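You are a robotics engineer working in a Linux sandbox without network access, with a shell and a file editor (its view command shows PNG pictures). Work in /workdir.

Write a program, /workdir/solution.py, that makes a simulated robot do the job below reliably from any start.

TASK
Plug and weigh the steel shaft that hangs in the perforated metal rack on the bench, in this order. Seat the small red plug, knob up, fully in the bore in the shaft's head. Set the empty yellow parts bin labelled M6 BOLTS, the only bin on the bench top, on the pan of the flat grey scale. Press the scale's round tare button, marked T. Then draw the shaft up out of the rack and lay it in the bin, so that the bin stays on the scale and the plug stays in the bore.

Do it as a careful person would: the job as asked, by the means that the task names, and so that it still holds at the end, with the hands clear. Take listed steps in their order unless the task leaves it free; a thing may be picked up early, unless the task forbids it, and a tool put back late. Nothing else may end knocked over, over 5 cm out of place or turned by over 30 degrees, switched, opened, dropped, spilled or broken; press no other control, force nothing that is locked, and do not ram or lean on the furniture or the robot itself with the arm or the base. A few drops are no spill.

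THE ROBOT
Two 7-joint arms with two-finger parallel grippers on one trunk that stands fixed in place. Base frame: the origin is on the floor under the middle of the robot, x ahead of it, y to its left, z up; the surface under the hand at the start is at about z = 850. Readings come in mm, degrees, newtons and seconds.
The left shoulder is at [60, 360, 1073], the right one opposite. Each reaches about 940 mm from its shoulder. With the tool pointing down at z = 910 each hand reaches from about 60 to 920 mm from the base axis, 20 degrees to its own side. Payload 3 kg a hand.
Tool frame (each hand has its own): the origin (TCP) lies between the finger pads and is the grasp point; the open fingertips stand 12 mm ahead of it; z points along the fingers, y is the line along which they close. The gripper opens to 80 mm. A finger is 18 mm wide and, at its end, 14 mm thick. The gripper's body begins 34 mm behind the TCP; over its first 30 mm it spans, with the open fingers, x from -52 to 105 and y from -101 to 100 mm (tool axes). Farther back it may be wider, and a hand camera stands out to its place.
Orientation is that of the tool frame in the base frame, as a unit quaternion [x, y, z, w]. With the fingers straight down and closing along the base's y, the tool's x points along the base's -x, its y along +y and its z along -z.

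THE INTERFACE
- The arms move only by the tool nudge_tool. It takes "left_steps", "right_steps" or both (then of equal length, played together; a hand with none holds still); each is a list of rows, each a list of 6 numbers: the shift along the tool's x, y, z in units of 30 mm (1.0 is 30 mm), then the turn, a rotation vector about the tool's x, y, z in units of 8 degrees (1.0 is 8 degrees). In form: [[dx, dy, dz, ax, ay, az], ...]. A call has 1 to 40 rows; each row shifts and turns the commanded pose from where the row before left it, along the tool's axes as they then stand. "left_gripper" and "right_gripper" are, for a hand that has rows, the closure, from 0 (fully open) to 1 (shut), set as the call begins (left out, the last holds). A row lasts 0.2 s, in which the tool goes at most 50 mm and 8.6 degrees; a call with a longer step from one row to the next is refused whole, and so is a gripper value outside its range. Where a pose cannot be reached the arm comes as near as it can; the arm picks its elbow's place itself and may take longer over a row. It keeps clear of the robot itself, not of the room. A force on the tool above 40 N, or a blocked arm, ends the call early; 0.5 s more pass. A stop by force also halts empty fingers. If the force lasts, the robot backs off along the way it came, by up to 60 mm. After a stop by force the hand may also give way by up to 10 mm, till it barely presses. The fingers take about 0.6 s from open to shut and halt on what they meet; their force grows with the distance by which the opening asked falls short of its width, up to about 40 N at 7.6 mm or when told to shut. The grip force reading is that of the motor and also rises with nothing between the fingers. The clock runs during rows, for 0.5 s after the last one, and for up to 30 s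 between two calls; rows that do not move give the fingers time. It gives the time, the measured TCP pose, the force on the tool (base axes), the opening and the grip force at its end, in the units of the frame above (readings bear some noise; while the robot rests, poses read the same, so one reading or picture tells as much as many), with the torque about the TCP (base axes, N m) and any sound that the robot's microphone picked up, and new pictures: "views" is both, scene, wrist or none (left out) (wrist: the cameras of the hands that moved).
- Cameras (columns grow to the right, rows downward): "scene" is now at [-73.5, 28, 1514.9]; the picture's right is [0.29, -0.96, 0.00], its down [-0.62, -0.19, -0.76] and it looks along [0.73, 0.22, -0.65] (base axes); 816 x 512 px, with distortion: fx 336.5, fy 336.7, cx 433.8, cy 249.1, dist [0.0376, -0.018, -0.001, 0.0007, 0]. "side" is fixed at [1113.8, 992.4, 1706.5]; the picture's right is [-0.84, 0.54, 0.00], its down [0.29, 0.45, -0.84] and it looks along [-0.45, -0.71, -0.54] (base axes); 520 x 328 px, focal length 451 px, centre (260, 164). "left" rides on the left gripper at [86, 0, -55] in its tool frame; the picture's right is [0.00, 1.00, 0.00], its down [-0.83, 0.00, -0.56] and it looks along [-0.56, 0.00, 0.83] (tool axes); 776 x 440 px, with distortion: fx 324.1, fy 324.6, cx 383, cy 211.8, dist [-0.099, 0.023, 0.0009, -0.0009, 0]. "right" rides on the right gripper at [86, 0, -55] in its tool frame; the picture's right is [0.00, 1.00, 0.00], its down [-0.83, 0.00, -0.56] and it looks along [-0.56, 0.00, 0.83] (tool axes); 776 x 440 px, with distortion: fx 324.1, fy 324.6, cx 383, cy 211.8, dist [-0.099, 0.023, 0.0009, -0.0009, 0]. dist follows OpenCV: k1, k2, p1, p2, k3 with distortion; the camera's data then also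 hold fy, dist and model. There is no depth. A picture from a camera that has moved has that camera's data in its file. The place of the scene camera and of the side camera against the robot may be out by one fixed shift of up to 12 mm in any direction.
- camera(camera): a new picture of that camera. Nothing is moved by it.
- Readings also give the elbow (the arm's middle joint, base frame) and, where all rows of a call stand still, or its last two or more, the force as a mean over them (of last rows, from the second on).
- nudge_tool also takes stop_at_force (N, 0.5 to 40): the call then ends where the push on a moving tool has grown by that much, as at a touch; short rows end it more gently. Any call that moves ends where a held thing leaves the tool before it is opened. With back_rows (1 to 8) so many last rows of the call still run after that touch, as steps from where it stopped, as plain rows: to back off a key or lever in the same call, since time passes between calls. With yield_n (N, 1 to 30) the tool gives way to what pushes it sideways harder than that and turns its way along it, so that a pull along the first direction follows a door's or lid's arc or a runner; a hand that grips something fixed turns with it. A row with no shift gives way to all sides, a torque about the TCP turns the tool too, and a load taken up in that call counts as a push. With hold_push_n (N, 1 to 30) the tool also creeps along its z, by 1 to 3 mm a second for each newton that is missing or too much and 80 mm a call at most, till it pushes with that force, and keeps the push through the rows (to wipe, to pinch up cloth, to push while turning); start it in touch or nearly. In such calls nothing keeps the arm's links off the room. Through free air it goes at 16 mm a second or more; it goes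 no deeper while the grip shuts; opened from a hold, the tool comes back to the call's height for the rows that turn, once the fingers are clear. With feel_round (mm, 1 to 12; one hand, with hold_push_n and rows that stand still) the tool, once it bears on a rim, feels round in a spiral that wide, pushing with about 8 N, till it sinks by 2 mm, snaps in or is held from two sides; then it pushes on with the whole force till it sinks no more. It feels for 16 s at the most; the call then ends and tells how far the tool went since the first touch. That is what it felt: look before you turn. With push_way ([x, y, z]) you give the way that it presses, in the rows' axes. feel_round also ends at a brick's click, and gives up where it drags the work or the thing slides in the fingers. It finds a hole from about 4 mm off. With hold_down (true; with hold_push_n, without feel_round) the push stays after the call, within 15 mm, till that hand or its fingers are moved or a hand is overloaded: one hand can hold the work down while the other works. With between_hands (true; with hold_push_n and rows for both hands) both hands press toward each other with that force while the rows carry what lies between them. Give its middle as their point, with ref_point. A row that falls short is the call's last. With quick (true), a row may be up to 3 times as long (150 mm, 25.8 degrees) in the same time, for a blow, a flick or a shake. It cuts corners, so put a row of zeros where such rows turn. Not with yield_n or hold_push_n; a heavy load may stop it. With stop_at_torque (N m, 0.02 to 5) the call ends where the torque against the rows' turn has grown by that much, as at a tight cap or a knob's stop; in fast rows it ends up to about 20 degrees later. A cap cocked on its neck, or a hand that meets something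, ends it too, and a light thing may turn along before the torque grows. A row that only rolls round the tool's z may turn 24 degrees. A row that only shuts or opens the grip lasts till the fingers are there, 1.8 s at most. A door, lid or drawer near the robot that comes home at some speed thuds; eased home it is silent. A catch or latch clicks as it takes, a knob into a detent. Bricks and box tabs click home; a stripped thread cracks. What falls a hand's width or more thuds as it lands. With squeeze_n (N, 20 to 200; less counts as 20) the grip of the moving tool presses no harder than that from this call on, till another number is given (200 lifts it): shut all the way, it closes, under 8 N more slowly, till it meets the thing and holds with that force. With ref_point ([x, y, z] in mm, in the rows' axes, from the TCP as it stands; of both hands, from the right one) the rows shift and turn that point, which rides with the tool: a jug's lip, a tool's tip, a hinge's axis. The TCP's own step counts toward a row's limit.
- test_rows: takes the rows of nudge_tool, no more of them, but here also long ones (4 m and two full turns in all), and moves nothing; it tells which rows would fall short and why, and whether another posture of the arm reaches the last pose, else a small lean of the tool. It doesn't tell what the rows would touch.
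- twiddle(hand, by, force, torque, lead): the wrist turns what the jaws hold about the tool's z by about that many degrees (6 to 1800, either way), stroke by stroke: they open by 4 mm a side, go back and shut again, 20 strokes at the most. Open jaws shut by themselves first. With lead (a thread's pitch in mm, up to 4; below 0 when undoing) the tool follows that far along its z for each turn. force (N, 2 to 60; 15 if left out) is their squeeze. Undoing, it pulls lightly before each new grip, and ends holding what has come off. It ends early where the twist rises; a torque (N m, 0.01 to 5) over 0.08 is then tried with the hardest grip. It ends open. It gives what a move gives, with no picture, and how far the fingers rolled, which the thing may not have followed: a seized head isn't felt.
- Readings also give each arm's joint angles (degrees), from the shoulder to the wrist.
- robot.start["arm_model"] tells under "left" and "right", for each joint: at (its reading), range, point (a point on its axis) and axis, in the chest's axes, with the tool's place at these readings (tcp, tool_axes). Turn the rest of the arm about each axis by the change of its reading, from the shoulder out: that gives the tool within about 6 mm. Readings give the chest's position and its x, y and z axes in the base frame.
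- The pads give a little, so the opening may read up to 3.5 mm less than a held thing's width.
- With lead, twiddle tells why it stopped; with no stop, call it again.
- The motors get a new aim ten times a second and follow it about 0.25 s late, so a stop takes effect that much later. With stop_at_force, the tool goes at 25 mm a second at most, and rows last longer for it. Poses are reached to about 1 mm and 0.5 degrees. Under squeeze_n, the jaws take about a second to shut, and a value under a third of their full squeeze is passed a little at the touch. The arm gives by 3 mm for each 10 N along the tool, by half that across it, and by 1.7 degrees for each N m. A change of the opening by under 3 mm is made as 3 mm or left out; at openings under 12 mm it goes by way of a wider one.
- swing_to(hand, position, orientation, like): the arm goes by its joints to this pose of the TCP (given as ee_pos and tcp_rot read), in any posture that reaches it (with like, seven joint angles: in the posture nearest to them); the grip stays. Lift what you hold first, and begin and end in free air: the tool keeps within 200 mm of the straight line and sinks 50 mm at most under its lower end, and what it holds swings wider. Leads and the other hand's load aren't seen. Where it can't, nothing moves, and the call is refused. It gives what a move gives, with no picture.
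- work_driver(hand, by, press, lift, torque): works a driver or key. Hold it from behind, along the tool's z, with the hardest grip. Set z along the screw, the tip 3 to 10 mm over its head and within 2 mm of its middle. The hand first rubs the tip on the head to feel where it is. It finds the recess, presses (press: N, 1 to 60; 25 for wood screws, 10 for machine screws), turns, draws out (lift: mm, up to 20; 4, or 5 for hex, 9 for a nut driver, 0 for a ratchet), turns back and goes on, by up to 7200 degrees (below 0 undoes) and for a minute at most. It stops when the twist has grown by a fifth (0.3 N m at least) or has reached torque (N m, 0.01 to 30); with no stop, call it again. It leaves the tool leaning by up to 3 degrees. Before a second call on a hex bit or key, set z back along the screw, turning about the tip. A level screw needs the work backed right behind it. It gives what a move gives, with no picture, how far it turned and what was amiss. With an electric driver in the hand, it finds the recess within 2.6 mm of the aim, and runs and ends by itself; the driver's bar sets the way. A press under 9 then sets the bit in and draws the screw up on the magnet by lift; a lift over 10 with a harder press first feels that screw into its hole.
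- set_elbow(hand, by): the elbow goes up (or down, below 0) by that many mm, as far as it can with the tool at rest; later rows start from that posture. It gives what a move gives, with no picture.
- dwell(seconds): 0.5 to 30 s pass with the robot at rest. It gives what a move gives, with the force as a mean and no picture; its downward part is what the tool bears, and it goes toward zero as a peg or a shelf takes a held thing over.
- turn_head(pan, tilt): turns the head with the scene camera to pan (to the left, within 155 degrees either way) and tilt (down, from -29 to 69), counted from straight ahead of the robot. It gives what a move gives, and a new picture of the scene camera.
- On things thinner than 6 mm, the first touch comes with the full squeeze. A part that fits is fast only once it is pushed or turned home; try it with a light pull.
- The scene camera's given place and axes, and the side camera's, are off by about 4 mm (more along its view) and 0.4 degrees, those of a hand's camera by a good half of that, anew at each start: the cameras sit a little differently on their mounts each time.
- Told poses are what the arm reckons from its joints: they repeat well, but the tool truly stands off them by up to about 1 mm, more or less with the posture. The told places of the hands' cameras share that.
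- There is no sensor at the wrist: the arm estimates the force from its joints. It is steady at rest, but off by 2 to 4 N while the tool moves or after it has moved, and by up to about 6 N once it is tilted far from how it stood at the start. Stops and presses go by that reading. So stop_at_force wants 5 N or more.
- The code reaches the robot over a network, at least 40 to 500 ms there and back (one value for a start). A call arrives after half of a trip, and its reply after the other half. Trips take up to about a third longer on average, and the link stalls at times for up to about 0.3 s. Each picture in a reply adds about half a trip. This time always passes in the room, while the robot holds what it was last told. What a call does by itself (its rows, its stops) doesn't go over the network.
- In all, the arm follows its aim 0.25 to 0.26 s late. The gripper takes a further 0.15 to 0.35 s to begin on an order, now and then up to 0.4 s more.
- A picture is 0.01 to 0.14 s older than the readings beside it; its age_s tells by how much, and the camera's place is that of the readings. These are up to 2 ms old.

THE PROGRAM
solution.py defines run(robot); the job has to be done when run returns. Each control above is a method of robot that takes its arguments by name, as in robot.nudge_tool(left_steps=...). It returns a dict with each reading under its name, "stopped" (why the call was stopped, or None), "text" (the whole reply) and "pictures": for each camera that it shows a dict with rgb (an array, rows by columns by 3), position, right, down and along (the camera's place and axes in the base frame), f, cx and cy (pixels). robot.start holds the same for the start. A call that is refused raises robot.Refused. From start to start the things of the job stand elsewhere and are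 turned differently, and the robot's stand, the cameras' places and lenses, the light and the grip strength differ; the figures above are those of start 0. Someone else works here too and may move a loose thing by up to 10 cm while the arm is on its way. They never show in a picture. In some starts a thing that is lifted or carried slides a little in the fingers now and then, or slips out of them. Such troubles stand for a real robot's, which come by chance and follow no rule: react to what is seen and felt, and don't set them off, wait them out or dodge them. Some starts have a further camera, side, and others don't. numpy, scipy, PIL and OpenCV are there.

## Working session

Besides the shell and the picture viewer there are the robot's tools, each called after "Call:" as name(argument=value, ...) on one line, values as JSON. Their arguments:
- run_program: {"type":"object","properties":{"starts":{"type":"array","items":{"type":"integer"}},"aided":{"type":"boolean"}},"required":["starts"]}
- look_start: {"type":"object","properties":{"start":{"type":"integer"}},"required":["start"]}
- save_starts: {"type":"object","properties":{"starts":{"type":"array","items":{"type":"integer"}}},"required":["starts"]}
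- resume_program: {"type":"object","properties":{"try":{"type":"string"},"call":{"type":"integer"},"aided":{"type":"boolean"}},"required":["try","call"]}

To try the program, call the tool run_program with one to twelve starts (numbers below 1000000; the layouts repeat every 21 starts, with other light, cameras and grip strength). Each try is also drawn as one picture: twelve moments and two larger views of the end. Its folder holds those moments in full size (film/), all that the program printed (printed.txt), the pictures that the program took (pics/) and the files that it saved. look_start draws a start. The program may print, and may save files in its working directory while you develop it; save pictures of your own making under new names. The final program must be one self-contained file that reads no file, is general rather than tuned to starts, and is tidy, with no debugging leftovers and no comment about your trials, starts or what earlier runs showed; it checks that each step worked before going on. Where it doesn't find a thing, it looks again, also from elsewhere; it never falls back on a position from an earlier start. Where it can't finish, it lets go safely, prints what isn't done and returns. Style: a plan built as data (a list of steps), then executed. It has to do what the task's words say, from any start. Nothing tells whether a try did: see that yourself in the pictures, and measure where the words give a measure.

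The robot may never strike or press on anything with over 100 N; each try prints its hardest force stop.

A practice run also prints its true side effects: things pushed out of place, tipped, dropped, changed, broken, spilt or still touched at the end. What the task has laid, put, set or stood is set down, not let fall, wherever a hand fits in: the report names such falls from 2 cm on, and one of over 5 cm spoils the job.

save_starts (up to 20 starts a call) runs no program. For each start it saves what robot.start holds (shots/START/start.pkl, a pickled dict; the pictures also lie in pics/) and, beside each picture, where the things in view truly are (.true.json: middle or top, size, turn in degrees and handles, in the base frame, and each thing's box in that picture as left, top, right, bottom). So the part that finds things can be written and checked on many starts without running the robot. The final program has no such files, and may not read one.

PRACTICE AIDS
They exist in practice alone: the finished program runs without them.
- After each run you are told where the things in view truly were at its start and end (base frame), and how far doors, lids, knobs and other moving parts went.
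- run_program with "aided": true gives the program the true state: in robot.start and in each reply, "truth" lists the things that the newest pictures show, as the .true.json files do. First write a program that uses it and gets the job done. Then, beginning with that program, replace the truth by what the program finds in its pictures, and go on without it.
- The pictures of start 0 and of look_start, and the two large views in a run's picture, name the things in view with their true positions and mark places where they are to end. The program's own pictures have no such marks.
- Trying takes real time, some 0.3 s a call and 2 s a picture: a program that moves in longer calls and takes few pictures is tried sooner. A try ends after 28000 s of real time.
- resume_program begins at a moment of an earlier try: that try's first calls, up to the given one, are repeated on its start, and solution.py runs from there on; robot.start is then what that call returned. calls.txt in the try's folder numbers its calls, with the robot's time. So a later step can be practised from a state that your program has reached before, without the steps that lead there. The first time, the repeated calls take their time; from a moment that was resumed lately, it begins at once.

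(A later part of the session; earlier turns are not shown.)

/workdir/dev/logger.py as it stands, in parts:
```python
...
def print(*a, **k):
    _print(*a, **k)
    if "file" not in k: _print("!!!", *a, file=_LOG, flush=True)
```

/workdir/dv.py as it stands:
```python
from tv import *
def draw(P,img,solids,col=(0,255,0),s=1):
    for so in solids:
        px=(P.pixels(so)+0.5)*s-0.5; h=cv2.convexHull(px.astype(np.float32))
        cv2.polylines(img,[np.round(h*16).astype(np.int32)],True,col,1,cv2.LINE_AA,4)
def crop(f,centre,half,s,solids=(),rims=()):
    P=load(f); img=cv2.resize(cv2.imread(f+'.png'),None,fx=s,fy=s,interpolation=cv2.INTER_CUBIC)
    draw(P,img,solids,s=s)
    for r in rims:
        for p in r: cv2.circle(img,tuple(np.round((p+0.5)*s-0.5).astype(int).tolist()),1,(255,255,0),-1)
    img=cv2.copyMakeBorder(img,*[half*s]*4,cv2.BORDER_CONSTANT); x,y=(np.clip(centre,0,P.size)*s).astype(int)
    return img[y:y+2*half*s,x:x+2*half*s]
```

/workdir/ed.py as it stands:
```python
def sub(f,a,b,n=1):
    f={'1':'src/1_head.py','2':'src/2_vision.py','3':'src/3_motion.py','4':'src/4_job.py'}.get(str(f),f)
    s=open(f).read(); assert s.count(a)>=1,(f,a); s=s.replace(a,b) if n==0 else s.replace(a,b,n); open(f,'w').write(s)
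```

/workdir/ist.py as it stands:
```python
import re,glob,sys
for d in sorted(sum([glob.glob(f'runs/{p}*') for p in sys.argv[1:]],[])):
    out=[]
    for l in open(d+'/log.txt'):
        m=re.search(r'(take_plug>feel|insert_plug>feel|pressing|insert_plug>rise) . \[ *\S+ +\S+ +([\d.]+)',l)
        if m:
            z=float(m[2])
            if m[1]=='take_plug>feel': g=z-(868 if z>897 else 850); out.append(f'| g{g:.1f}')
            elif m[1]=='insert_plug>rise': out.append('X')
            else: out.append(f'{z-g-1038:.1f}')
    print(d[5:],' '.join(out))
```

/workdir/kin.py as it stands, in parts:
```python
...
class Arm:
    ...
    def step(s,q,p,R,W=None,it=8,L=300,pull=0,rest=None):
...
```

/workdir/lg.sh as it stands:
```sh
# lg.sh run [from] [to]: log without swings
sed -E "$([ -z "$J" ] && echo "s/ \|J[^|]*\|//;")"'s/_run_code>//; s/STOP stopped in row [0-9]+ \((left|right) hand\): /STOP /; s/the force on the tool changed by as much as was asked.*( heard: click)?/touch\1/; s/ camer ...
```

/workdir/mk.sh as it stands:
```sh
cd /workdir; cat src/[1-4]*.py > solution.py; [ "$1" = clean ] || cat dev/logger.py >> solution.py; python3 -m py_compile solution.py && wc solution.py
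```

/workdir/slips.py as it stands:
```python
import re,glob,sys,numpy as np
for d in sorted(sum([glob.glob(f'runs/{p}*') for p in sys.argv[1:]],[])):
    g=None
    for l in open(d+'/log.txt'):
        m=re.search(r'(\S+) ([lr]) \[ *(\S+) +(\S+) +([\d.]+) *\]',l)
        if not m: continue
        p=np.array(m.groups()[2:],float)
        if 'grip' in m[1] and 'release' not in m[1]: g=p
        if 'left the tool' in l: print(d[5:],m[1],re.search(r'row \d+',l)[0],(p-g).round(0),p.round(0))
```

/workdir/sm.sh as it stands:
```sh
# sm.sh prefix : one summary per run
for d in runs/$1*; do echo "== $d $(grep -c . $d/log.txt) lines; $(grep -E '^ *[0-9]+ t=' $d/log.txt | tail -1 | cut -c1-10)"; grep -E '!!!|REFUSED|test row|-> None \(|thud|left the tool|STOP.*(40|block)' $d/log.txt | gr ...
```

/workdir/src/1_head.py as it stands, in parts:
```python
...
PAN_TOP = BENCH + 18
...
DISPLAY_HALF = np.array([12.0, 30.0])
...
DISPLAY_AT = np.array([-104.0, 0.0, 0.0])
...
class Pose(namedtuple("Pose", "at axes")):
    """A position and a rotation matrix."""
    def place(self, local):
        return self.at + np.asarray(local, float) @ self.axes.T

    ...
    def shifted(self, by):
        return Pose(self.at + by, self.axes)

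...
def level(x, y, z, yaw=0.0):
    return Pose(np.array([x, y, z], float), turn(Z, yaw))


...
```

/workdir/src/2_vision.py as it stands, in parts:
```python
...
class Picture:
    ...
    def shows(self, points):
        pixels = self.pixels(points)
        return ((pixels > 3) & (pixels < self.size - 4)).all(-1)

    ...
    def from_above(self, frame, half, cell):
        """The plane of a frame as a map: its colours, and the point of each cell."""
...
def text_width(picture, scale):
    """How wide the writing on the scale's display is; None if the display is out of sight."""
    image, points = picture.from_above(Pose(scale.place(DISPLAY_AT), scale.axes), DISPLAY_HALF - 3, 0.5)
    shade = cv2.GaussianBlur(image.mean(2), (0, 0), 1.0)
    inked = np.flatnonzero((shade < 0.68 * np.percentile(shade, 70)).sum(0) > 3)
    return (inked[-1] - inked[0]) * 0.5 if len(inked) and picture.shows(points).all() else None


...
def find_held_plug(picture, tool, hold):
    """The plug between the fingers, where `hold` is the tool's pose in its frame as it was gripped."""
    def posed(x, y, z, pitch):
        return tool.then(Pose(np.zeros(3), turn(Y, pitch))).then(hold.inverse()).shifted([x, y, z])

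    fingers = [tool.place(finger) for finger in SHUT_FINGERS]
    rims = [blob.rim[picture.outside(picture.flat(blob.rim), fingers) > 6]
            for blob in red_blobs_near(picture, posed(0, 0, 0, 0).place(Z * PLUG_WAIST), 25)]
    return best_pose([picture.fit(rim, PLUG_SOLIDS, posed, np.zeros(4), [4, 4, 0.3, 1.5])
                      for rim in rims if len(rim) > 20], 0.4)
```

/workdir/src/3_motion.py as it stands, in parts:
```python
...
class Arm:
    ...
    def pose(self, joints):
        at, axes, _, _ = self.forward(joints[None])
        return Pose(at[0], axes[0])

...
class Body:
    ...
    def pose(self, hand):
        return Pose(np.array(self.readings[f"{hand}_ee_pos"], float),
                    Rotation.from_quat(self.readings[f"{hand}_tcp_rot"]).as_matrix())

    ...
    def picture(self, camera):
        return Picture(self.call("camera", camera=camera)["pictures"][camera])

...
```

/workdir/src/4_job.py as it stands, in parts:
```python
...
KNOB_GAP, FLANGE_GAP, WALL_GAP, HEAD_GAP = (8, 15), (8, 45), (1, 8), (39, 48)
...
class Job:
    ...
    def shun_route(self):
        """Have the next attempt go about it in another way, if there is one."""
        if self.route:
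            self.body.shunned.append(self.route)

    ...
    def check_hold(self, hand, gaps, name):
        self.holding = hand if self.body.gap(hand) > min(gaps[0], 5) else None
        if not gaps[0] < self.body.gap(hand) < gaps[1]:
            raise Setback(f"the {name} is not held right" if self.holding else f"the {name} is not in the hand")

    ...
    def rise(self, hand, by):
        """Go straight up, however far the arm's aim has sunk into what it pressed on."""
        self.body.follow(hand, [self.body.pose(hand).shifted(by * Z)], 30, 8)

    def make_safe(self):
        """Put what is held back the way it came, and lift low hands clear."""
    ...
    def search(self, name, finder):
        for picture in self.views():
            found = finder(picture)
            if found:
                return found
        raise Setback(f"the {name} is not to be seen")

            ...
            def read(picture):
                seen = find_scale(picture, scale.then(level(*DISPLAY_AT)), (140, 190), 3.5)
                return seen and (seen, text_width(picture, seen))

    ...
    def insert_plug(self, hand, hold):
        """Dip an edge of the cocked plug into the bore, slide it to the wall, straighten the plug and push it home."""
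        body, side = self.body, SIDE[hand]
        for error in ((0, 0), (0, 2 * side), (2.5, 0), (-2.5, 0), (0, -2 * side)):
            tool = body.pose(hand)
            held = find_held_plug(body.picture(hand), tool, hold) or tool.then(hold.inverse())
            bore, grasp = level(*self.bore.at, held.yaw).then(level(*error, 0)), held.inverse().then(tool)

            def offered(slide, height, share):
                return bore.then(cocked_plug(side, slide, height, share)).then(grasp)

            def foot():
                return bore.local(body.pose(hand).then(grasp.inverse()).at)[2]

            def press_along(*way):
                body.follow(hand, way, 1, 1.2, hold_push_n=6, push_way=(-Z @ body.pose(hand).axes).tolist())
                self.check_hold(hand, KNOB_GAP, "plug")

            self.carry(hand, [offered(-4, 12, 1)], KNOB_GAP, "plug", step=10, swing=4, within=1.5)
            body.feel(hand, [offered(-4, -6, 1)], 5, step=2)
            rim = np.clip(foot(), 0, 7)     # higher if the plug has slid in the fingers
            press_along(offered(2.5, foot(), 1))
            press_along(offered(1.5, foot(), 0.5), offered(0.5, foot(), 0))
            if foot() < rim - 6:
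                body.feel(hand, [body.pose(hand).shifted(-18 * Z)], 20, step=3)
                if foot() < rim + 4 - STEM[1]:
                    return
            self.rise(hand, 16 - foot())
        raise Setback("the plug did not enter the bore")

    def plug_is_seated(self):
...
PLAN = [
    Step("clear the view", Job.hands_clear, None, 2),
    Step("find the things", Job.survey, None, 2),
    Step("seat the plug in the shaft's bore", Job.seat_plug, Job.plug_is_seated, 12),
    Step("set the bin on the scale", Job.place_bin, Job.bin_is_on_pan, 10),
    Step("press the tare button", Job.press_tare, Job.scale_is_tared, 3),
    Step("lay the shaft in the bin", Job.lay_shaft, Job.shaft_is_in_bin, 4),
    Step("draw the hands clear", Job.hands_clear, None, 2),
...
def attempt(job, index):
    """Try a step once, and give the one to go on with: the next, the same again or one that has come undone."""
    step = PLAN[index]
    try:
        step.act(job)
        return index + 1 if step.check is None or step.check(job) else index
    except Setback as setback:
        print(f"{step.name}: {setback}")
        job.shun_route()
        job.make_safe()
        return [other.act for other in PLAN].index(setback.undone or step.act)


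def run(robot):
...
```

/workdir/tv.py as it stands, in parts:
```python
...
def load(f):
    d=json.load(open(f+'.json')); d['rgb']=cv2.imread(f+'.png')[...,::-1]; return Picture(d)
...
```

View /workdir/v/m.png

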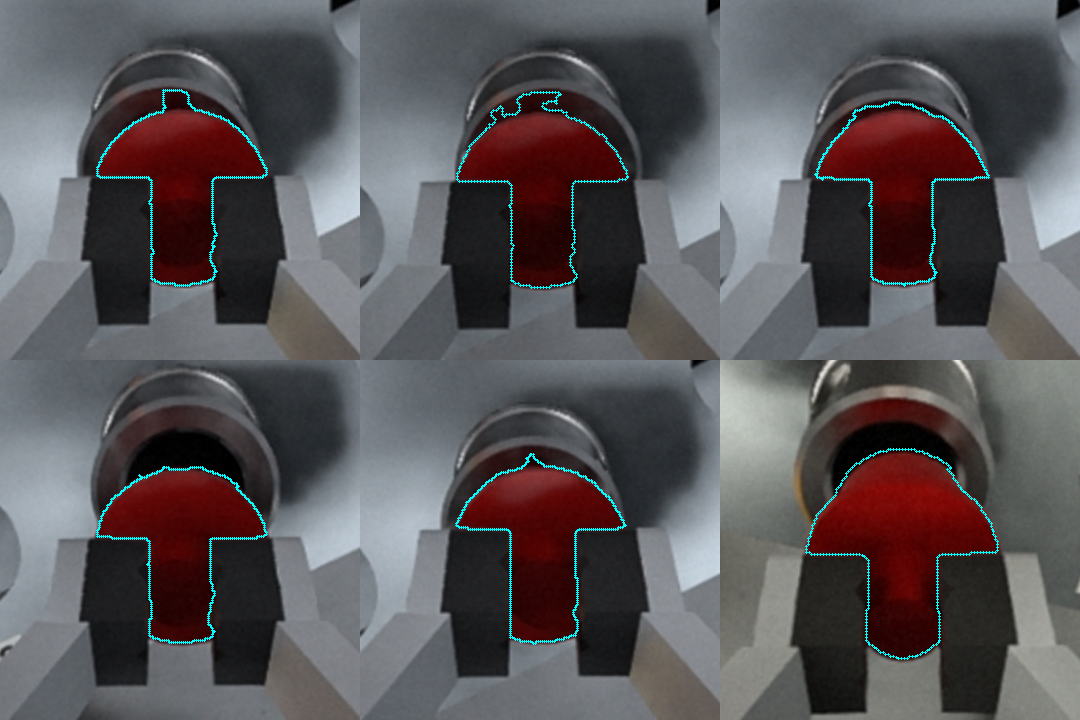

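```bash
cd /workdir && cat > /tmp/e.py <<'EOF'
from ed import sub
sub(4,'''        for error in ((0, 0), (0, 2 * side), (2.5, 0), (-2.5, 0), (0, -2 * side)):
            tool = body.pose(hand)
''','''        for error in ((0, 0), (0, side), (2.2, 0), (-2.2, 0), (0, -2 * side)):
            self.rise(hand, 30)         # away from its reflection in the head
            self.check_hold(hand, KNOB_GAP, "plug")
            tool = body.pose(hand)
''')
sub(4,'''                    return
            self.rise(hand, 16 - foot())
''','''                    return
            elif 1.5 < foot() < 9:      # it stands on the head, so it has slid by that much
                hold = hold.shifted(foot() * Z)
            self.rise(hand, 14 - foot())
''')
sub(4,'rim = np.clip(foot(), 0, 7)     # higher if the plug has slid in the fingers','rim = np.clip(foot(), 0, 7)')
sub(2,'''np.zeros(4), [4, 4, 0.3, 1.5])''','''np.zeros(4), [4, 4, 0.5, 1.5])''')
EOF
python3 -c "import sys; sys.path.insert(0,'.'); exec(open('/tmp/e.py').read())" && sh mk.sh
```

```text
 1534  9177 76589 solution.py
```

Call:
run_program(starts=[22,23,24,25,26,27,28,29,30,31,32,33])

```text
start 22: the program ran to its end; ended at 179 s after 99 calls; force stops 0; side effects: none; picture: runs/027_start22/film.png
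truly, at the start (base frame, mm): red bore plug middle [459.0, -862.0, 867.0], turned 50.0 degrees; shaft bore at A4 top [550.0, -368.0, 999.0], turned -90.0 degrees; yellow parts bin middle [350.0, -124.0, 893.0], turned -71.0 degrees; kitchen scale pan top [373.0, -580.0, 868.0], turned -90.0 degrees; kitchen scale tare button middle [269.0, -635.0, 869.0], slid to -0.0 (shut 0.0, open 2.0); steel shaft middle [550.0, -368.0, 948.0], turned -16.0 degrees; clamp wedge bolt middle [720.0, -10.0, 1138.0], slid to 0.0 (shut 0.0, open 72.0); red sealing clamp middle [791.0, 100.0, 1232.0], turned to 100.0 degrees (shut 0.0, open 100.0); leak tester start button middle [510.0, 128.0, 886.0], slid to -0.0 (shut 0.0, open 4.0); kitchen scale middle [355.0, -580.0, 859.0], turned -90.0 degrees
truly, at the end (base frame, mm): red bore plug middle [370.0, -496.0, 899.0], turned -180.0 degrees; shaft bore at A4 top [370.0, -536.0, 895.0], turned -4.0 degrees; yellow parts bin middle [383.0, -586.0, 911.0], turned 180.0 degrees; kitchen scale pan top [373.0, -580.0, 868.0], turned -90.0 degrees; kitchen scale tare button middle [269.0, -635.0, 869.0], slid to -0.0 (shut 0.0, open 2.0); steel shaft middle [371.0, -587.0, 890.0], turned 4.0 degrees
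truly, parts that move: kitchen scale tare button slides from 0 (shut) to 2 (open) mm: -0 at the start, -0 to 1.6 on the way, -0 at the end; clamp wedge bolt slides from 0 (shut) to 72 (open) mm: 0 at the start, 0 to 0 on the way, 0 at the end; red sealing clamp turns from 0 (shut) to 100 (open) degrees: 100 at the start, 100 to 100 on the way, 100 at the end; leak tester start button slides from 0 (shut) to 4 (open) mm: -0 at the start, -0 to -0 on the way, -0 at the end; right bench drawer slides from 0 (shut) to 340 (open) mm: 0 at the start, 0 to 0 on the way, 0 at the end; leak tester power switch turns from 0 (shut) to 90 (open) degrees: 0 at the start, 0 to 0 on the way, 0 at the end; left bench drawer slides from 0 (shut) to 340 (open) mm: 0 at the start, 0 to 0 on the way, 0 at the end
Done.

start 23: the program ran to its end; ended at 193 s after 109 calls; force stops 0; side effects: none; picture: runs/027_start23/film.png
truly, at the start (base frame, mm): red bore plug middle [495.0, -231.0, 867.0], turned 2.0 degrees; shaft bore at A4 top [650.0, 232.0, 999.0], turned -90.0 degrees; yellow parts bin middle [454.0, 274.0, 893.0], turned -3.0 degrees; kitchen scale pan top [473.0, 20.0, 868.0], turned -90.0 degrees; kitchen scale tare button middle [369.0, -35.0, 869.0], slid to -0.0 (shut 0.0, open 2.0); steel shaft middle [650.0, 232.0, 948.0], turned -16.0 degrees; kitchen scale middle [455.0, 20.0, 859.0], turned -90.0 degrees
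truly, at the end (base frame, mm): red bore plug middle [463.0, -74.0, 899.0], turned -109.0 degrees; shaft bore at A4 top [465.0, -33.0, 895.0], turned 178.0 degrees; yellow parts bin middle [482.0, 23.0, 911.0], turned -1.0 degrees; kitchen scale pan top [473.0, 20.0, 868.0], turned -90.0 degrees; kitchen scale tare button middle [369.0, -35.0, 869.0], slid to -0.0 (shut 0.0, open 2.0); steel shaft middle [467.0, 18.0, 890.0], turned -155.0 degrees
truly, parts that move: kitchen scale tare button slides from 0 (shut) to 2 (open) mm: -0 at the start, -0 to 1.8 on the way, -0 at the end; clamp wedge bolt slides from 0 (shut) to 72 (open) mm: 0 at the start, 0 to 0 on the way, 0 at the end; right bench drawer slides from 0 (shut) to 340 (open) mm: 0 at the start, 0 to 0 on the way, 0 at the end; left bench drawer slides from 0 (shut) to 340 (open) mm: 0 at the start, 0 to 0 on the way, 0 at the end
Done.

start 24: the program ran to its end; ended at 192 s after 109 calls; force stops 0; side effects: none; picture: runs/027_start24/film.png
truly, at the start (base frame, mm): red bore plug middle [509.0, -323.0, 867.0], turned -33.0 degrees; shaft bore at A4 top [700.0, 282.0, 999.0], turned -90.0 degrees; yellow parts bin middle [522.0, 392.0, 893.0], turned 25.0 degrees; kitchen scale pan top [523.0, 70.0, 868.0], turned -90.0 degrees; kitchen scale tare button middle [419.0, 15.0, 869.0], slid to -0.0 (shut 0.0, open 2.0); steel shaft middle [700.0, 282.0, 948.0], turned -16.0 degrees; kitchen scale middle [505.0, 70.0, 859.0], turned -90.0 degrees
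truly, at the end (base frame, mm): red bore plug middle [526.0, -18.0, 899.0], turned -168.0 degrees; shaft bore at A4 top [526.0, 23.0, 895.0], turned 178.0 degrees; yellow parts bin middle [534.0, 73.0, 911.0], turned 1.0 degrees; kitchen scale pan top [523.0, 70.0, 868.0], turned -90.0 degrees; kitchen scale tare button middle [419.0, 15.0, 869.0], slid to -0.0 (shut 0.0, open 2.0); steel shaft middle [526.0, 73.0, 889.0], turned -170.0 degrees
truly, parts that move: kitchen scale tare button slides from 0 (shut) to 2 (open) mm: -0 at the start, -0 to 1.7 on the way, -0 at the end; clamp wedge bolt slides from 0 (shut) to 72 (open) mm: 0 at the start, 0 to 0 on the way, 0 at the end; right bench drawer slides from 0 (shut) to 340 (open) mm: 0 at the start, 0 to 0 on the way, 0 at the end; left bench drawer slides from 0 (shut) to 340 (open) mm: 0 at the start, 0 to 0 on the way, 0 at the end
Done.

start 25: the program ran to its end; ended at 281 s after 142 calls; force stops 0; side effects: none; picture: runs/027_start25/film.png
truly, at the start (base frame, mm): red bore plug middle [766.0, -382.0, 867.0], turned -24.0 degrees; shaft bore at A4 top [900.0, 182.0, 999.0], turned -90.0 degrees; yellow parts bin middle [663.0, 310.0, 893.0], turned 5.0 degrees; kitchen scale pan top [723.0, -30.0, 868.0], turned -90.0 degrees; kitchen scale tare button middle [619.0, -85.0, 869.0], slid to -0.0 (shut 0.0, open 2.0); steel shaft middle [900.0, 182.0, 948.0], turned -16.0 degrees; kitchen scale middle [705.0, -30.0, 859.0], turned -90.0 degrees
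truly, at the end (base frame, mm): red bore plug middle [727.0, 69.0, 899.0], turned 168.0 degrees; shaft bore at A4 top [727.0, 28.0, 895.0], turned 1.0 degrees; yellow parts bin middle [731.0, -25.0, 911.0], turned -179.0 degrees; kitchen scale pan top [723.0, -30.0, 868.0], turned -90.0 degrees; kitchen scale tare button middle [619.0, -85.0, 869.0], slid to -0.0 (shut 0.0, open 2.0); steel shaft middle [728.0, -23.0, 890.0], turned 27.0 degrees
truly, parts that move: kitchen scale tare button slides from 0 (shut) to 2 (open) mm: -0 at the start, -0 to 1.7 on the way, -0 at the end; clamp wedge bolt slides from 0 (shut) to 72 (open) mm: 0 at the start, 0 to 0 on the way, 0 at the end; right bench drawer slides from 0 (shut) to 340 (open) mm: 0 at the start, 0 to 0 on the way, 0 at the end; left bench drawer slides from 0 (shut) to 340 (open) mm: 0 at the start, 0 to 0 on the way, 0 at the end; leak tester start button slides from 0 (shut) to 4 (open) mm: -0 at the start, -0 to -0 on the way, -0 at the end; leak tester power switch turns from 0 (shut) to 90 (open) degrees: 0 at the start, 0 to 0 on the way, 0 at the end
Done.

start 26: the program ran to its end; ended at 226 s after 111 calls; force stops 0; side effects: none; picture: runs/027_start26/film.png
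truly, at the start (base frame, mm): red bore plug middle [418.0, -255.0, 867.0], turned -40.0 degrees; shaft bore at A4 top [600.0, 82.0, 999.0], turned -90.0 degrees; yellow parts bin middle [418.0, 252.0, 893.0], turned -150.0 degrees; kitchen scale pan top [423.0, -130.0, 868.0], turned -90.0 degrees; kitchen scale tare button middle [319.0, -185.0, 869.0], slid to -0.0 (shut 0.0, open 2.0); steel shaft middle [600.0, 82.0, 948.0], turned -16.0 degrees; clamp wedge bolt middle [770.0, 440.0, 1138.0], slid to 0.0 (shut 0.0, open 72.0); black jar lid middle [920.0, -280.0, 934.0], turned -90.0 degrees; inspection stamp middle [855.0, -205.0, 887.0], turned -90.0 degrees; steel parts dish middle [760.0, -450.0, 871.0], turned -90.0 degrees
truly, at the end (base frame, mm): red bore plug middle [429.0, -35.0, 899.0], turned -2.0 degrees; shaft bore at A4 top [428.0, -75.0, 895.0], turned -6.0 degrees; yellow parts bin middle [434.0, -133.0, 911.0], turned 180.0 degrees; kitchen scale pan top [423.0, -130.0, 868.0], turned -90.0 degrees; kitchen scale tare button middle [319.0, -185.0, 869.0], slid to -0.0 (shut 0.0, open 2.0); steel shaft middle [427.0, -126.0, 890.0], turned 3.0 degrees
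truly, parts that move: kitchen scale tare button slides from 0 (shut) to 2 (open) mm: -0 at the start, -0 to 1.7 on the way, -0 at the end; clamp wedge bolt slides from 0 (shut) to 72 (open) mm: 0 at the start, 0 to 0 on the way, 0 at the end; right bench drawer slides from 0 (shut) to 340 (open) mm: 0 at the start, 0 to 0 on the way, 0 at the end; left bench drawer slides from 0 (shut) to 340 (open) mm: 0 at the start, 0 to 0 on the way, 0 at the end; leak tester start button slides from 0 (shut) to 4 (open) mm: -0 at the start, -0 to -0 on the way, -0 at the end
Done.

start 27: the program ran to its end; ended at 296 s after 163 calls; force stops 0; side effects: none; picture: runs/027_start27/film.png
truly, at the start (base frame, mm): red bore plug middle [561.0, -355.0, 867.0], turned -44.0 degrees; shaft bore at A4 top [800.0, 182.0, 999.0], turned -90.0 degrees; yellow parts bin middle [575.0, 433.0, 893.0], turned 103.0 degrees; kitchen scale pan top [623.0, -30.0, 868.0], turned -90.0 degrees; kitchen scale tare button middle [519.0, -85.0, 869.0], slid to -0.0 (shut 0.0, open 2.0); steel shaft middle [800.0, 182.0, 948.0], turned -16.0 degrees; kitchen scale middle [605.0, -30.0, 859.0], turned -90.0 degrees
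truly, at the end (base frame, mm): red bore plug middle [626.0, 63.0, 899.0], turned -176.0 degrees; shaft bore at A4 top [626.0, 22.0, 895.0], turned -2.0 degrees; yellow parts bin middle [631.0, -34.0, 911.0], turned 180.0 degrees; kitchen scale pan top [623.0, -30.0, 868.0], turned -90.0 degrees; kitchen scale tare button middle [519.0, -85.0, 869.0], slid to -0.0 (shut 0.0, open 2.0); steel shaft middle [626.0, -28.0, 889.0], turned 10.0 degrees
truly, parts that move: kitchen scale tare button slides from 0 (shut) to 2 (open) mm: -0 at the start, -0 to 1.7 on the way, -0 at the end; clamp wedge bolt slides from 0 (shut) to 72 (open) mm: 0 at the start, 0 to 0 on the way, 0 at the end; right bench drawer slides from 0 (shut) to 340 (open) mm: 0 at the start, 0 to 0 on the way, 0 at the end; leak tester start button slides from 0 (shut) to 4 (open) mm: -0 at the start, -0 to -0 on the way, -0 at the end; leak tester power switch turns from 0 (shut) to 90 (open) degrees: 0 at the start, 0 to 0 on the way, 0 at the end; left bench drawer slides from 0 (shut) to 340 (open) mm: 0 at the start, 0 to 0 on the way, 0 at the end
seat the plug in the shaft's bore: the plug is not in the hand
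Done.

start 28: the program ran to its end; ended at 271 s after 138 calls; force stops 0; side effects: none; picture: runs/027_start28/film.png
truly, at the start (base frame, mm): red bore plug middle [768.0, -379.0, 867.0], turned 122.0 degrees; shaft bore at A4 top [900.0, 182.0, 999.0], turned -90.0 degrees; yellow parts bin middle [716.0, 215.0, 893.0], turned -19.0 degrees; kitchen scale pan top [723.0, -30.0, 868.0], turned -90.0 degrees; kitchen scale tare button middle [619.0, -85.0, 869.0], slid to -0.0 (shut 0.0, open 2.0); steel shaft middle [900.0, 182.0, 948.0], turned -16.0 degrees
truly, at the end (base frame, mm): red bore plug middle [727.0, 63.0, 900.0], turned -176.0 degrees; shaft bore at A4 top [727.0, 23.0, 895.0], turned -2.0 degrees; yellow parts bin middle [733.0, -35.0, 911.0], turned 180.0 degrees; kitchen scale pan top [723.0, -30.0, 868.0], turned -90.0 degrees; kitchen scale tare button middle [619.0, -85.0, 869.0], slid to -0.0 (shut 0.0, open 2.0); steel shaft middle [727.0, -28.0, 889.0], turned 9.0 degrees
truly, parts that move: kitchen scale tare button slides from 0 (shut) to 2 (open) mm: -0 at the start, -0 to 1.6 on the way, -0 at the end; clamp wedge bolt slides from 0 (shut) to 72 (open) mm: 0 at the start, 0 to 0 on the way, 0 at the end; right bench drawer slides from 0 (shut) to 340 (open) mm: 0 at the start, 0 to 0 on the way, 0 at the end; left bench drawer slides from 0 (shut) to 340 (open) mm: 0 at the start, 0 to 0 on the way, 0 at the end; leak tester start button slides from 0 (shut) to 4 (open) mm: -0 at the start, -0 to -0 on the way, -0 at the end
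Done.

start 29: the program ran to its end; ended at 195 s after 108 calls; force stops 0; side effects: none; picture: runs/027_start29/film.png
truly, at the start (base frame, mm): red bore plug middle [506.0, -214.0, 867.0], turned -104.0 degrees; shaft bore at A4 top [800.0, 282.0, 999.0], turned -90.0 degrees; yellow parts bin middle [609.0, 309.0, 893.0], turned -152.0 degrees; kitchen scale pan top [623.0, 70.0, 868.0], turned -90.0 degrees; kitchen scale tare button middle [519.0, 15.0, 869.0], slid to -0.0 (shut 0.0, open 2.0); steel shaft middle [800.0, 282.0, 948.0], turned -16.0 degrees; kitchen scale middle [605.0, 70.0, 859.0], turned -90.0 degrees
truly, at the end (base frame, mm): red bore plug middle [628.0, 165.0, 899.0], turned -5.0 degrees; shaft bore at A4 top [628.0, 125.0, 895.0], turned -2.0 degrees; yellow parts bin middle [634.0, 67.0, 911.0], turned 180.0 degrees; kitchen scale pan top [623.0, 70.0, 868.0], turned -90.0 degrees; kitchen scale tare button middle [519.0, 15.0, 869.0], slid to -0.0 (shut 0.0, open 2.0); steel shaft middle [627.0, 74.0, 889.0], turned 9.0 degrees
truly, parts that move: kitchen scale tare button slides from 0 (shut) to 2 (open) mm: -0 at the start, -0 to 1.6 on the way, -0 at the end; clamp wedge bolt slides from 0 (shut) to 72 (open) mm: 0 at the start, 0 to 0 on the way, 0 at the end; right bench drawer slides from 0 (shut) to 340 (open) mm: 0 at the start, 0 to 0 on the way, 0 at the end
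Done.

start 30: the program ran to its end; ended at 226 s after 131 calls; force stops 0; side effects: none; picture: runs/027_start30/film.png
truly, at the start (base frame, mm): red bore plug middle [335.0, -274.0, 867.0], turned 65.0 degrees; shaft bore at A4 top [550.0, 232.0, 999.0], turned -90.0 degrees; yellow parts bin middle [356.0, 329.0, 893.0], turned -163.0 degrees; kitchen scale pan top [373.0, 20.0, 868.0], turned -90.0 degrees; kitchen scale tare button middle [269.0, -35.0, 869.0], slid to -0.0 (shut 0.0, open 2.0); steel shaft middle [550.0, 232.0, 948.0], turned -16.0 degrees; clamp wedge bolt middle [720.0, 590.0, 1138.0], slid to 0.0 (shut 0.0, open 72.0); red sealing clamp middle [791.0, 700.0, 1232.0], turned to 100.0 degrees (shut 0.0, open 100.0); kitchen scale middle [355.0, 20.0, 859.0], turned -90.0 degrees
truly, at the end (base frame, mm): red bore plug middle [373.0, 115.0, 899.0], turned 178.0 degrees; shaft bore at A4 top [373.0, 74.0, 895.0], turned -2.0 degrees; yellow parts bin middle [383.0, 20.0, 911.0], turned -179.0 degrees; kitchen scale pan top [373.0, 20.0, 868.0], turned -90.0 degrees; kitchen scale tare button middle [269.0, -35.0, 869.0], slid to -0.0 (shut 0.0, open 2.0); steel shaft middle [373.0, 23.0, 889.0], turned 10.0 degrees
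truly, parts that move: kitchen scale tare button slides from 0 (shut) to 2 (open) mm: -0 at the start, -0 to 1.7 on the way, -0 at the end; clamp wedge bolt slides from 0 (shut) to 72 (open) mm: 0 at the start, 0 to 0 on the way, 0 at the end; red sealing clamp turns from 0 (shut) to 100 (open) degrees: 100 at the start, 100 to 100 on the way, 100 at the end; right bench drawer slides from 0 (shut) to 340 (open) mm: 0 at the start, 0 to 0 on the way, 0 at the end; left bench drawer slides from 0 (shut) to 340 (open) mm: 0 at the start, 0 to 0 on the way, 0 at the end
set the bin on the scale: the bin is not in the hand
Done.

start 31: the program ran to its end; ended at 245 s after 128 calls; force stops 0; side effects: none; picture: runs/027_start31/film.png
truly, at the start (base frame, mm): red bore plug middle [445.0, -156.0, 867.0], turned -141.0 degrees; shaft bore at A4 top [750.0, 232.0, 999.0], turned -90.0 degrees; yellow parts bin middle [572.0, 330.0, 893.0], turned 180.0 degrees; kitchen scale pan top [573.0, 20.0, 868.0], turned -90.0 degrees; kitchen scale tare button middle [469.0, -35.0, 869.0], slid to -0.0 (shut 0.0, open 2.0); steel shaft middle [750.0, 232.0, 948.0], turned -16.0 degrees; kitchen scale middle [555.0, 20.0, 859.0], turned -90.0 degrees
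truly, at the end (base frame, mm): red bore plug middle [563.0, 113.0, 899.0], turned -18.0 degrees; shaft bore at A4 top [564.0, 73.0, 895.0], turned 0.0 degrees; yellow parts bin middle [582.0, 18.0, 911.0], turned -179.0 degrees; kitchen scale pan top [573.0, 20.0, 868.0], turned -90.0 degrees; kitchen scale tare button middle [469.0, -35.0, 869.0], slid to -0.0 (shut 0.0, open 2.0); steel shaft middle [566.0, 22.0, 889.0], turned 11.0 degrees
truly, parts that move: kitchen scale tare button slides from 0 (shut) to 2 (open) mm: -0 at the start, -0 to 1.6 on the way, -0 at the end; clamp wedge bolt slides from 0 (shut) to 72 (open) mm: 0 at the start, 0 to 0 on the way, 0 at the end; right bench drawer slides from 0 (shut) to 340 (open) mm: 0 at the start, 0 to 0 on the way, 0 at the end; left bench drawer slides from 0 (shut) to 340 (open) mm: 0 at the start, 0 to 0 on the way, 0 at the end
set the bin on the scale: the bin is not in the hand
lay the shaft in the bin: the shaft is not in the hand
Done.

start 32: the program ran to its end; ended at 177 s after 98 calls; force stops 0; side effects: none; picture: runs/027_start32/film.png
truly, at the start (base frame, mm): red bore plug middle [641.0, -707.0, 867.0], turned -22.0 degrees; shaft bore at A4 top [750.0, -168.0, 999.0], turned -90.0 degrees; yellow parts bin middle [575.0, 42.0, 893.0], turned -169.0 degrees; kitchen scale pan top [573.0, -380.0, 868.0], turned -90.0 degrees; kitchen scale tare button middle [469.0, -435.0, 869.0], slid to -0.0 (shut 0.0, open 2.0); steel shaft middle [750.0, -168.0, 948.0], turned -16.0 degrees; kitchen scale middle [555.0, -380.0, 859.0], turned -90.0 degrees
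truly, at the end (base frame, mm): red bore plug middle [569.0, -285.0, 899.0], turned 20.0 degrees; shaft bore at A4 top [570.0, -325.0, 895.0], turned -3.0 degrees; yellow parts bin middle [577.0, -386.0, 911.0], turned 180.0 degrees; kitchen scale pan top [573.0, -380.0, 868.0], turned -90.0 degrees; kitchen scale tare button middle [469.0, -435.0, 869.0], slid to -0.0 (shut 0.0, open 2.0); steel shaft middle [571.0, -376.0, 890.0], turned 5.0 degrees
truly, parts that move: kitchen scale tare button slides from 0 (shut) to 2 (open) mm: -0 at the start, -0 to 1.7 on the way, -0 at the end; clamp wedge bolt slides from 0 (shut) to 72 (open) mm: 0 at the start, 0 to 0 on the way, 0 at the end; right bench drawer slides from 0 (shut) to 340 (open) mm: 0 at the start, 0 to 0 on the way, 0 at the end; leak tester start button slides from 0 (shut) to 4 (open) mm: -0 at the start, -0 to -0 on the way, -0 at the end; left bench drawer slides from 0 (shut) to 340 (open) mm: 0 at the start, 0 to 0 on the way, 0 at the end; leak tester power switch turns from 0 (shut) to 90 (open) degrees: 0 at the start, 0 to 0 on the way, 0 at the end
Done.

start 33: the program ran to its end; ended at 202 s after 107 calls; force stops 0; side effects: none; picture: runs/027_start33/film.png
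truly, at the start (base frame, mm): red bore plug middle [648.0, -243.0, 867.0], turned 110.0 degrees; shaft bore at A4 top [750.0, 332.0, 999.0], turned -90.0 degrees; yellow parts bin middle [538.0, 532.0, 893.0], turned -47.0 degrees; kitchen scale pan top [573.0, 120.0, 868.0], turned -90.0 degrees; kitchen scale tare button middle [469.0, 65.0, 869.0], slid to -0.0 (shut 0.0, open 2.0); steel shaft middle [750.0, 332.0, 948.0], turned -16.0 degrees; kitchen scale middle [555.0, 120.0, 859.0], turned -90.0 degrees
truly, at the end (base frame, mm): red bore plug middle [572.0, 24.0, 899.0], turned 4.0 degrees; shaft bore at A4 top [573.0, 64.0, 895.0], turned -178.0 degrees; yellow parts bin middle [580.0, 125.0, 911.0], turned 1.0 degrees; kitchen scale pan top [573.0, 120.0, 868.0], turned -90.0 degrees; kitchen scale tare button middle [469.0, 65.0, 869.0], slid to -0.0 (shut 0.0, open 2.0); steel shaft middle [574.0, 115.0, 890.0], turned -28.0 degrees
truly, parts that move: kitchen scale tare button slides from 0 (shut) to 2 (open) mm: -0 at the start, -0 to 1.6 on the way, -0 at the end; clamp wedge bolt slides from 0 (shut) to 72 (open) mm: 0 at the start, 0 to 0 on the way, 0 at the end; right bench drawer slides from 0 (shut) to 340 (open) mm: 0 at the start, 0 to 0 on the way, 0 at the end; leak tester start button slides from 0 (shut) to 4 (open) mm: -0 at the start, -0 to -0 on the way, -0 at the end; left bench drawer slides from 0 (shut) to 340 (open) mm: 0 at the start, 0 to 0 on the way, 0 at the end; leak tester power switch turns from 0 (shut) to 90 (open) degrees: 0 at the start, 0 to 0 on the way, 0 at the end
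Done.
```

```bash
cd /workdir && sh sm.sh 027 | grep -v '^=='; python3 ist.py 027; python3 slips.py 027; grep -h -B1 find_held_plug runs/027*/log.txt | grep share | tr -d '\n'; echo; sh lg.sh 027_start27 22 75 | sed -E 's/(attempt|seat_plug|insert_plug)>//g' | cut -c1-150
```

```text
 27 t=52 seat_plug>carry>move l [ 763.2 159. 1084.6] g0.0 STOP stopped in row 18 (left hand): the held thing left the tool; the commanded pose is now the measured one heard: thud
!!! seat the plug in the shaft's bore: the plug is not in the hand
 find_seated_plug -> None (0.1s)
 find_seated_plug -> None (0.1s)
 find_seated_plug -> None (0.1s)
 61 t=102 place_bin>carry>move r [296.2 180.8 955.7] g0.0 STOP stopped in row 8 (right hand): the held thing left the tool; the commanded pose is now the measured one
!!! set the bin on the scale: the bin is not in the hand
 56 t=106 place_bin>carry>move l [500.9 258.4 954.8] g0.0 STOP stopped in row 5 (left hand): the held thing left the tool; the commanded pose is now the measured one
!!! set the bin on the scale: the bin is not in the hand
102 t=196 lay_shaft>carry>move l [ 746.6 231.2 1137.3] g0.0 STOP stopped in row 4 (left hand): the held thing left the tool; the commanded pose is now the measured one
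!!! lay the shaft in the bin: the shaft is not in the hand
027_start22 | g34.9 X -0.1 -15.9
027_start23 | g36.1 X -1.4 -16.1
027_start24 | g35.8 X 6.1 -9.2
027_start25 | g36.2 | g35.5 X -1.0 -15.9
027_start26 | g35.5 X -1.6 -16.0
027_start27 | g36.9 | g22.6 | g41.2 | g35.6 X 1.9 -16.6
027_start28 | g35.1 | g35.9 X -1.1 -16.8
027_start29 | g35.4 X -1.3 -15.6
027_start30 | g36.1 X -1.5 -16.3
027_start31 | g36.4 X 3.4 -12.2
027_start32 | g36.5 X -1.7 -18.1
027_start33 | g35.7 X -2.0 -16.2
027_start27 seat_plug>carry>move row 18 [205. 514. 198.] [ 763.  159. 1085.]
027_start30 place_bin>carry>move row 8 [   8. -121.   35.] [296. 181. 956.]
027_start31 place_bin>carry>move row 5 [  0. -67.  33.] [501. 258. 955.]
027_start31 lay_shaft>carry>move row 4 [  0.   0. 115.] [ 747.  231. 1137.]
        share 0.46/0.4        share 0.84/0.4        share 0.48/0.4        share 0.86/0.4        share 0.84/0.4        share 0.69/0.4        share 0.85/0.4        share 0.77/0.4        share 0.94/0.4        share 0.71/0.4        share 0.68/0.4        share 0.74/0.4
 22 t=42 take_plug>hover_over_plug>move l [ 560.9 -354.5  920.5] F[-0.1  2.2 -0.5] g50.0
 23 t=42 take_plug>hover_over_plug>picture 'left'}
      find_loose_plug -> [ 558.  -355.2  850. ] yaw -0.0 (0.1s)
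 24 t=43 take_plug>move l [ 557.8 -355.   910.7] F[ 0.9  1.9 -1. ] g50.0
 25 t=45 take_plug>feel l [ 558.1 -355.3  886.9] F[-1.   1.6  0.1] g50.0
 26 t=47 take_plug>grasp>grip l [ 558.  -355.3  887. ] F[-1.   1.7  0.3] g10.8
 27 t=52 carry>move l [ 763.2  159.  1084.6] F[ 1.1  0.7 -1.5] g0.0 STOP the held thing left the tool; the commanded pose is now the measured one hear
!!! seat the plug in the shaft's bore: the plug is not in the hand
 28 t=52 make_safe>rise l [ 762.6  158.6 1097.9] F[ 0.9  1.5 -1.8] g0.0
 31 t=59 views>overview>head_picture turn_head {'pan': 12.4, 'tilt': 33.7}
 34 t=63 close_up>inspect>picture 'left'}
      find_seated_plug -> None (0.1s)
        share 0.87/0.55
      find_loose_plug -> [713.1 132.2 862.6] yaw 125.7 lean 76.0 (0.5s)
      choose(448) -> None (0.4s)
      choose(448) -> None (0.4s)
      choose(448) -> None (0.4s)
      choose(448) -> None (0.4s)
      choose(624) -> ('right', 15, 'hold=-147/111@[-5.2  2.1 20.1] pick=0 goal=pan put=180 lean=76 steep=0 slant=4') (1.2s)
 39 t=77 hover_over_plug>begin>can_follow test ok
 40 t=79 take_plug>hover_over_plug>move r [650.6 134.  906.2] F[-1.2 -0.3  0.5] g50.0
 41 t=79 take_plug>hover_over_plug>picture 'right'}
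      find_seated_plug -> None (0.1s)
        share 0.82/0.55
      find_loose_plug -> [716.2 133.6 862.6] yaw 127.4 lean 76.0 (0.5s)
 42 t=80 take_plug>hover_over_plug>move r [655.3 131.8 906.1] F[-1.5 -0.3 -0.7] g50.0
 43 t=80 take_plug>hover_over_plug>picture 'right'}
      find_seated_plug -> None (0.1s)
        share 0.84/0.55
      find_loose_plug -> [716.3 133.5 862.6] yaw 127.0 lean 76.0 (0.5s)
 44 t=82 take_plug>move r [666.8 135.9 897.9] F[-1.2  0.1 -0.4] g50.0
 45 t=85 take_plug>feel r [703.7 147.6 872.6] F[-0.7  0.4 -0.6] g50.0
 46 t=87 take_plug>grasp>grip r [703.5 147.8 873.1] F[-1.8  0.5 -0.9] g36.5
 47 t=90 carry>move r [622.1 -29.3 920.8] F[-0.4  2.2 -0.4] g36.5
 48 t=93 settle>feel r [621.6 -29.8 891.1] F[-1.3 -0.7 -0.1] g36.5 STOP touch
 49 t=94 settle>feel r [621.7 -29.8 891.1] F[-0.2 -0.4 -0.5] g36.5 STOP touch
 50 t=96 release>grip r [621.7 -29.8 891.1] F[-0.1 -0.6 -0.8] g49.5
 51 t=97 rise r [621.7 -29.5 921.5] F[-1.5  1.2 -0.9] g49.5
 52 t=99 move r [620.8 -29.  990. ] F[-1.   2.  -2.1] g49.5
 55 t=103 close_up>inspect>picture 'right'}
        share 0.90/0.55
      find_loose_plug -> [636.7 -28.6 880.6] yaw 179.8 lean 76.0 (0.5s)
      choose(448) -> ('right', 16, 'hold=-180/115@[-5.4  0.  20.5] pick=0 goal=spot put=315 lean=22 steep=0 slant=0') (1.5s)
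 57 t=108 hover_over_plug>begin>can_follow test ok
 58 t=109 take_plug>hover_over_plug>move r [618.  -28.9 925.1] F[ 0.5  0.  -0.9] g49.5
 59 t=109 take_plug>hover_over_plug>picture 'right'}
        share 0.93/0.55
      find_loose_plug -> [640.3 -28.8 880.6] yaw -177.7 lean 76.0 (0.8s)
 60 t=111 take_plug>hover_over_plug>move r [621.6 -29.1 924.4] F[-1.4 -0.8 -1. ] g49.5
 61 t=111 take_plug>hover_over_plug>picture 'right'}
        share 0.93/0.55
      find_loose_plug -> [640.3 -29.  880.6] yaw -179.4 lean 76.0 (0.7s)
 62 t=113 take_plug>move r [621.7 -29.3 916.7] F[-0.7 -0.4 -0.5] g49.5
 63 t=115 take_plug>feel r [621.9 -29.1 891.2] F[-2.1  0.7  0.4] g49.5
 64 t=117 take_plug>grasp>grip r [622.1 -29.9 891. ] F[-1.5  1.1 -1.7] g32.8
 65 t=122 carry>move r [619.3 -25.5 923.3] F[ 1.9  1.6 -0.4] g32.8
 66 t=125 settle>feel r [620.2 -27.1 890.5] F[ 1.   0.5 -0.3] g32.8 STOP touch
 67 t=126 settle>feel r [620.5 -26.4 890.9] F[ 0.2 -0.1  1.4] g32.8
 68 t=128 release>grip r [620.2 -26.2 890.4] F[ 0.8  0.9 -0.9] g49.8
 69 t=129 rise r [620.2 -26.5 920.1] F[ 0.2  0.1 -0.3] g49.8
 70 t=130 move r [619.8 -26.  993.4] F[1.2 2.  0.3] g49.8
 72 t=132 close_up>inspect>picture 'right'}
      find_loose_plug -> [623.8 -28.  868. ] yaw -0.0 (0.1s)
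      choose(168) -> ('left', 19, 'hold=-180/150@[ 0.   0.  35.9] pick=15 goal=bore put=-14 lean=0 steep=0 slant=0') (0.8s)
```

```bash
cd /workdir && cat > t13.py <<'EOF'
from dv import *
import re,glob,sys
def pics(d):
    L=open(d+'/log.txt').read().split('\n')
    F=sorted(f for f in glob.glob(d+'/pics/*.png') if not f.split('/')[-1].startswith('000'))
    k=-1
    for i,l in enumerate(L):
        if re.match(r' *\d+ t=',l) and ("camera {" in l or 'turn_head {' in l): k+=1
        yield (F[k][:-4] if k>=0 else None),l,L[i-1]
def width2(picture, scale):
    image, points = picture.from_above(Pose(scale.place(DISPLAY_AT), scale.axes), DISPLAY_HALF - 3, 0.5)
    shade = cv2.GaussianBlur(image.mean(2), (0, 0), 1.0)
    ink = 1 - shade / cv2.morphologyEx(shade, cv2.MORPH_CLOSE, np.ones((15, 15)))
    top=np.percentile(ink, 98)
    inked = np.flatnonzero((ink > max(0.5 * top, 0.05)).sum(0) > 3)
    return ((inked[-1] - inked[0]) * 0.5 if len(inked) and picture.shows(points).all() else None),top,image
if __name__=='__main__':
  R=[]
  for d in sorted(sum([glob.glob(f'runs/{p}*') for p in sys.argv[1:]],[])):
    for f,l,prev in pics(d):
        if 'text_width' in l:
            m=re.search(r'\[ *(\S+) +(\S+) .*yaw (\S+)',prev); sc=level(float(m[1]),float(m[2]),PAN_TOP,float(m[3]))
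            P=load(f); w,top,im=width2(P,sc); R.append((top,text_width(P,sc),w,f,im))
  R.sort(key=lambda r:r[0])
  import collections
  print(len(R)); 
  for k in (1,2): print(sorted(collections.Counter(-1 if r[k] is None else round(r[k]) for r in R).items()))
  print([(round(float(r[0]),2),r[1],r[2]) for r in R[:12]])
  odd=[r for r in R if not all(w and (26<w<32 or 46<w<52) for w in r[1:3])]; print([(r[1],r[2],r[3]) for r in odd])
  ims=[cv2.resize(np.clip(r[4],0,255).astype(np.uint8)[::-1,::-1,::-1],None,fx=2,fy=2) for r in (odd+R)[:15]]
  cv2.imwrite('v/m.png',np.vstack([np.hstack(ims[i:i+5]) for i in (0,5,10)]))
EOF
python3 t13.py 022 023 024 025 026 027
```

```text
177
[(28, 76), (29, 35), (30, 5), (48, 33), (49, 13), (50, 15)]
[(28, 89), (29, 26), (30, 1), (48, 36), (49, 16), (50, 9)]
[(0.55, np.float64(48.5), np.float64(49.0)), (0.55, np.float64(49.0), np.float64(49.0)), (0.57, np.float64(28.5), np.float64(29.0)), (0.58, np.float64(28.5), np.float64(28.5)), (0.58, np.float64(28.5), np.float64(28.5)), (0.58, np.float64(28.5), np.float64(29.0)), (0.6, np.float64(49.0), np.float64(49.0)), (0.61, np.float64(28.5), np.float64(28.5)), (0.61, np.float64(29.0), np.float64(29.0)), (0.62, np.float64(47.5), np.float64(47.5)), (0.62, np.float64(48.0), np.float64(48.5)), (0.63, np.float64(28.0), np.float64(28.0))]
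[]
```

View /workdir/v/m.png

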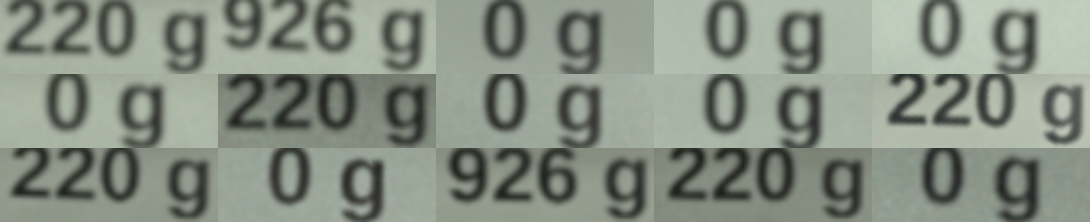

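```bash
cd /workdir && cat > /tmp/e.py <<'EOF'
from ed import sub
sub(4,'''        return index + 1 if step.check is None or step.check(job) else index
    except Setback as setback:
        print(f"{step.name}: {setback}")
        job.shun_route()
        job.make_safe()
        return [other.act for other in PLAN].index(setback.undone or step.act)
''','''        return index + 1 if step.check is None or step.check(job) else index
    except Setback as setback:
        print(f"{step.name}: {setback}")
        job.shun_route()
        with suppress(Setback):
            job.make_safe()
        return [other.act for other in PLAN].index(setback.undone) if setback.undone else index
''')
sub(4,'Job.scale_is_tared, 3)','Job.scale_is_tared, 5)')
sub(4,'Job.shaft_is_in_bin, 4)','Job.shaft_is_in_bin, 6)')
EOF
python3 -c "import sys; sys.path.insert(0,'.'); exec(open('/tmp/e.py').read())" && sh mk.sh
```

```text
 1535  9181 76642 solution.py
```

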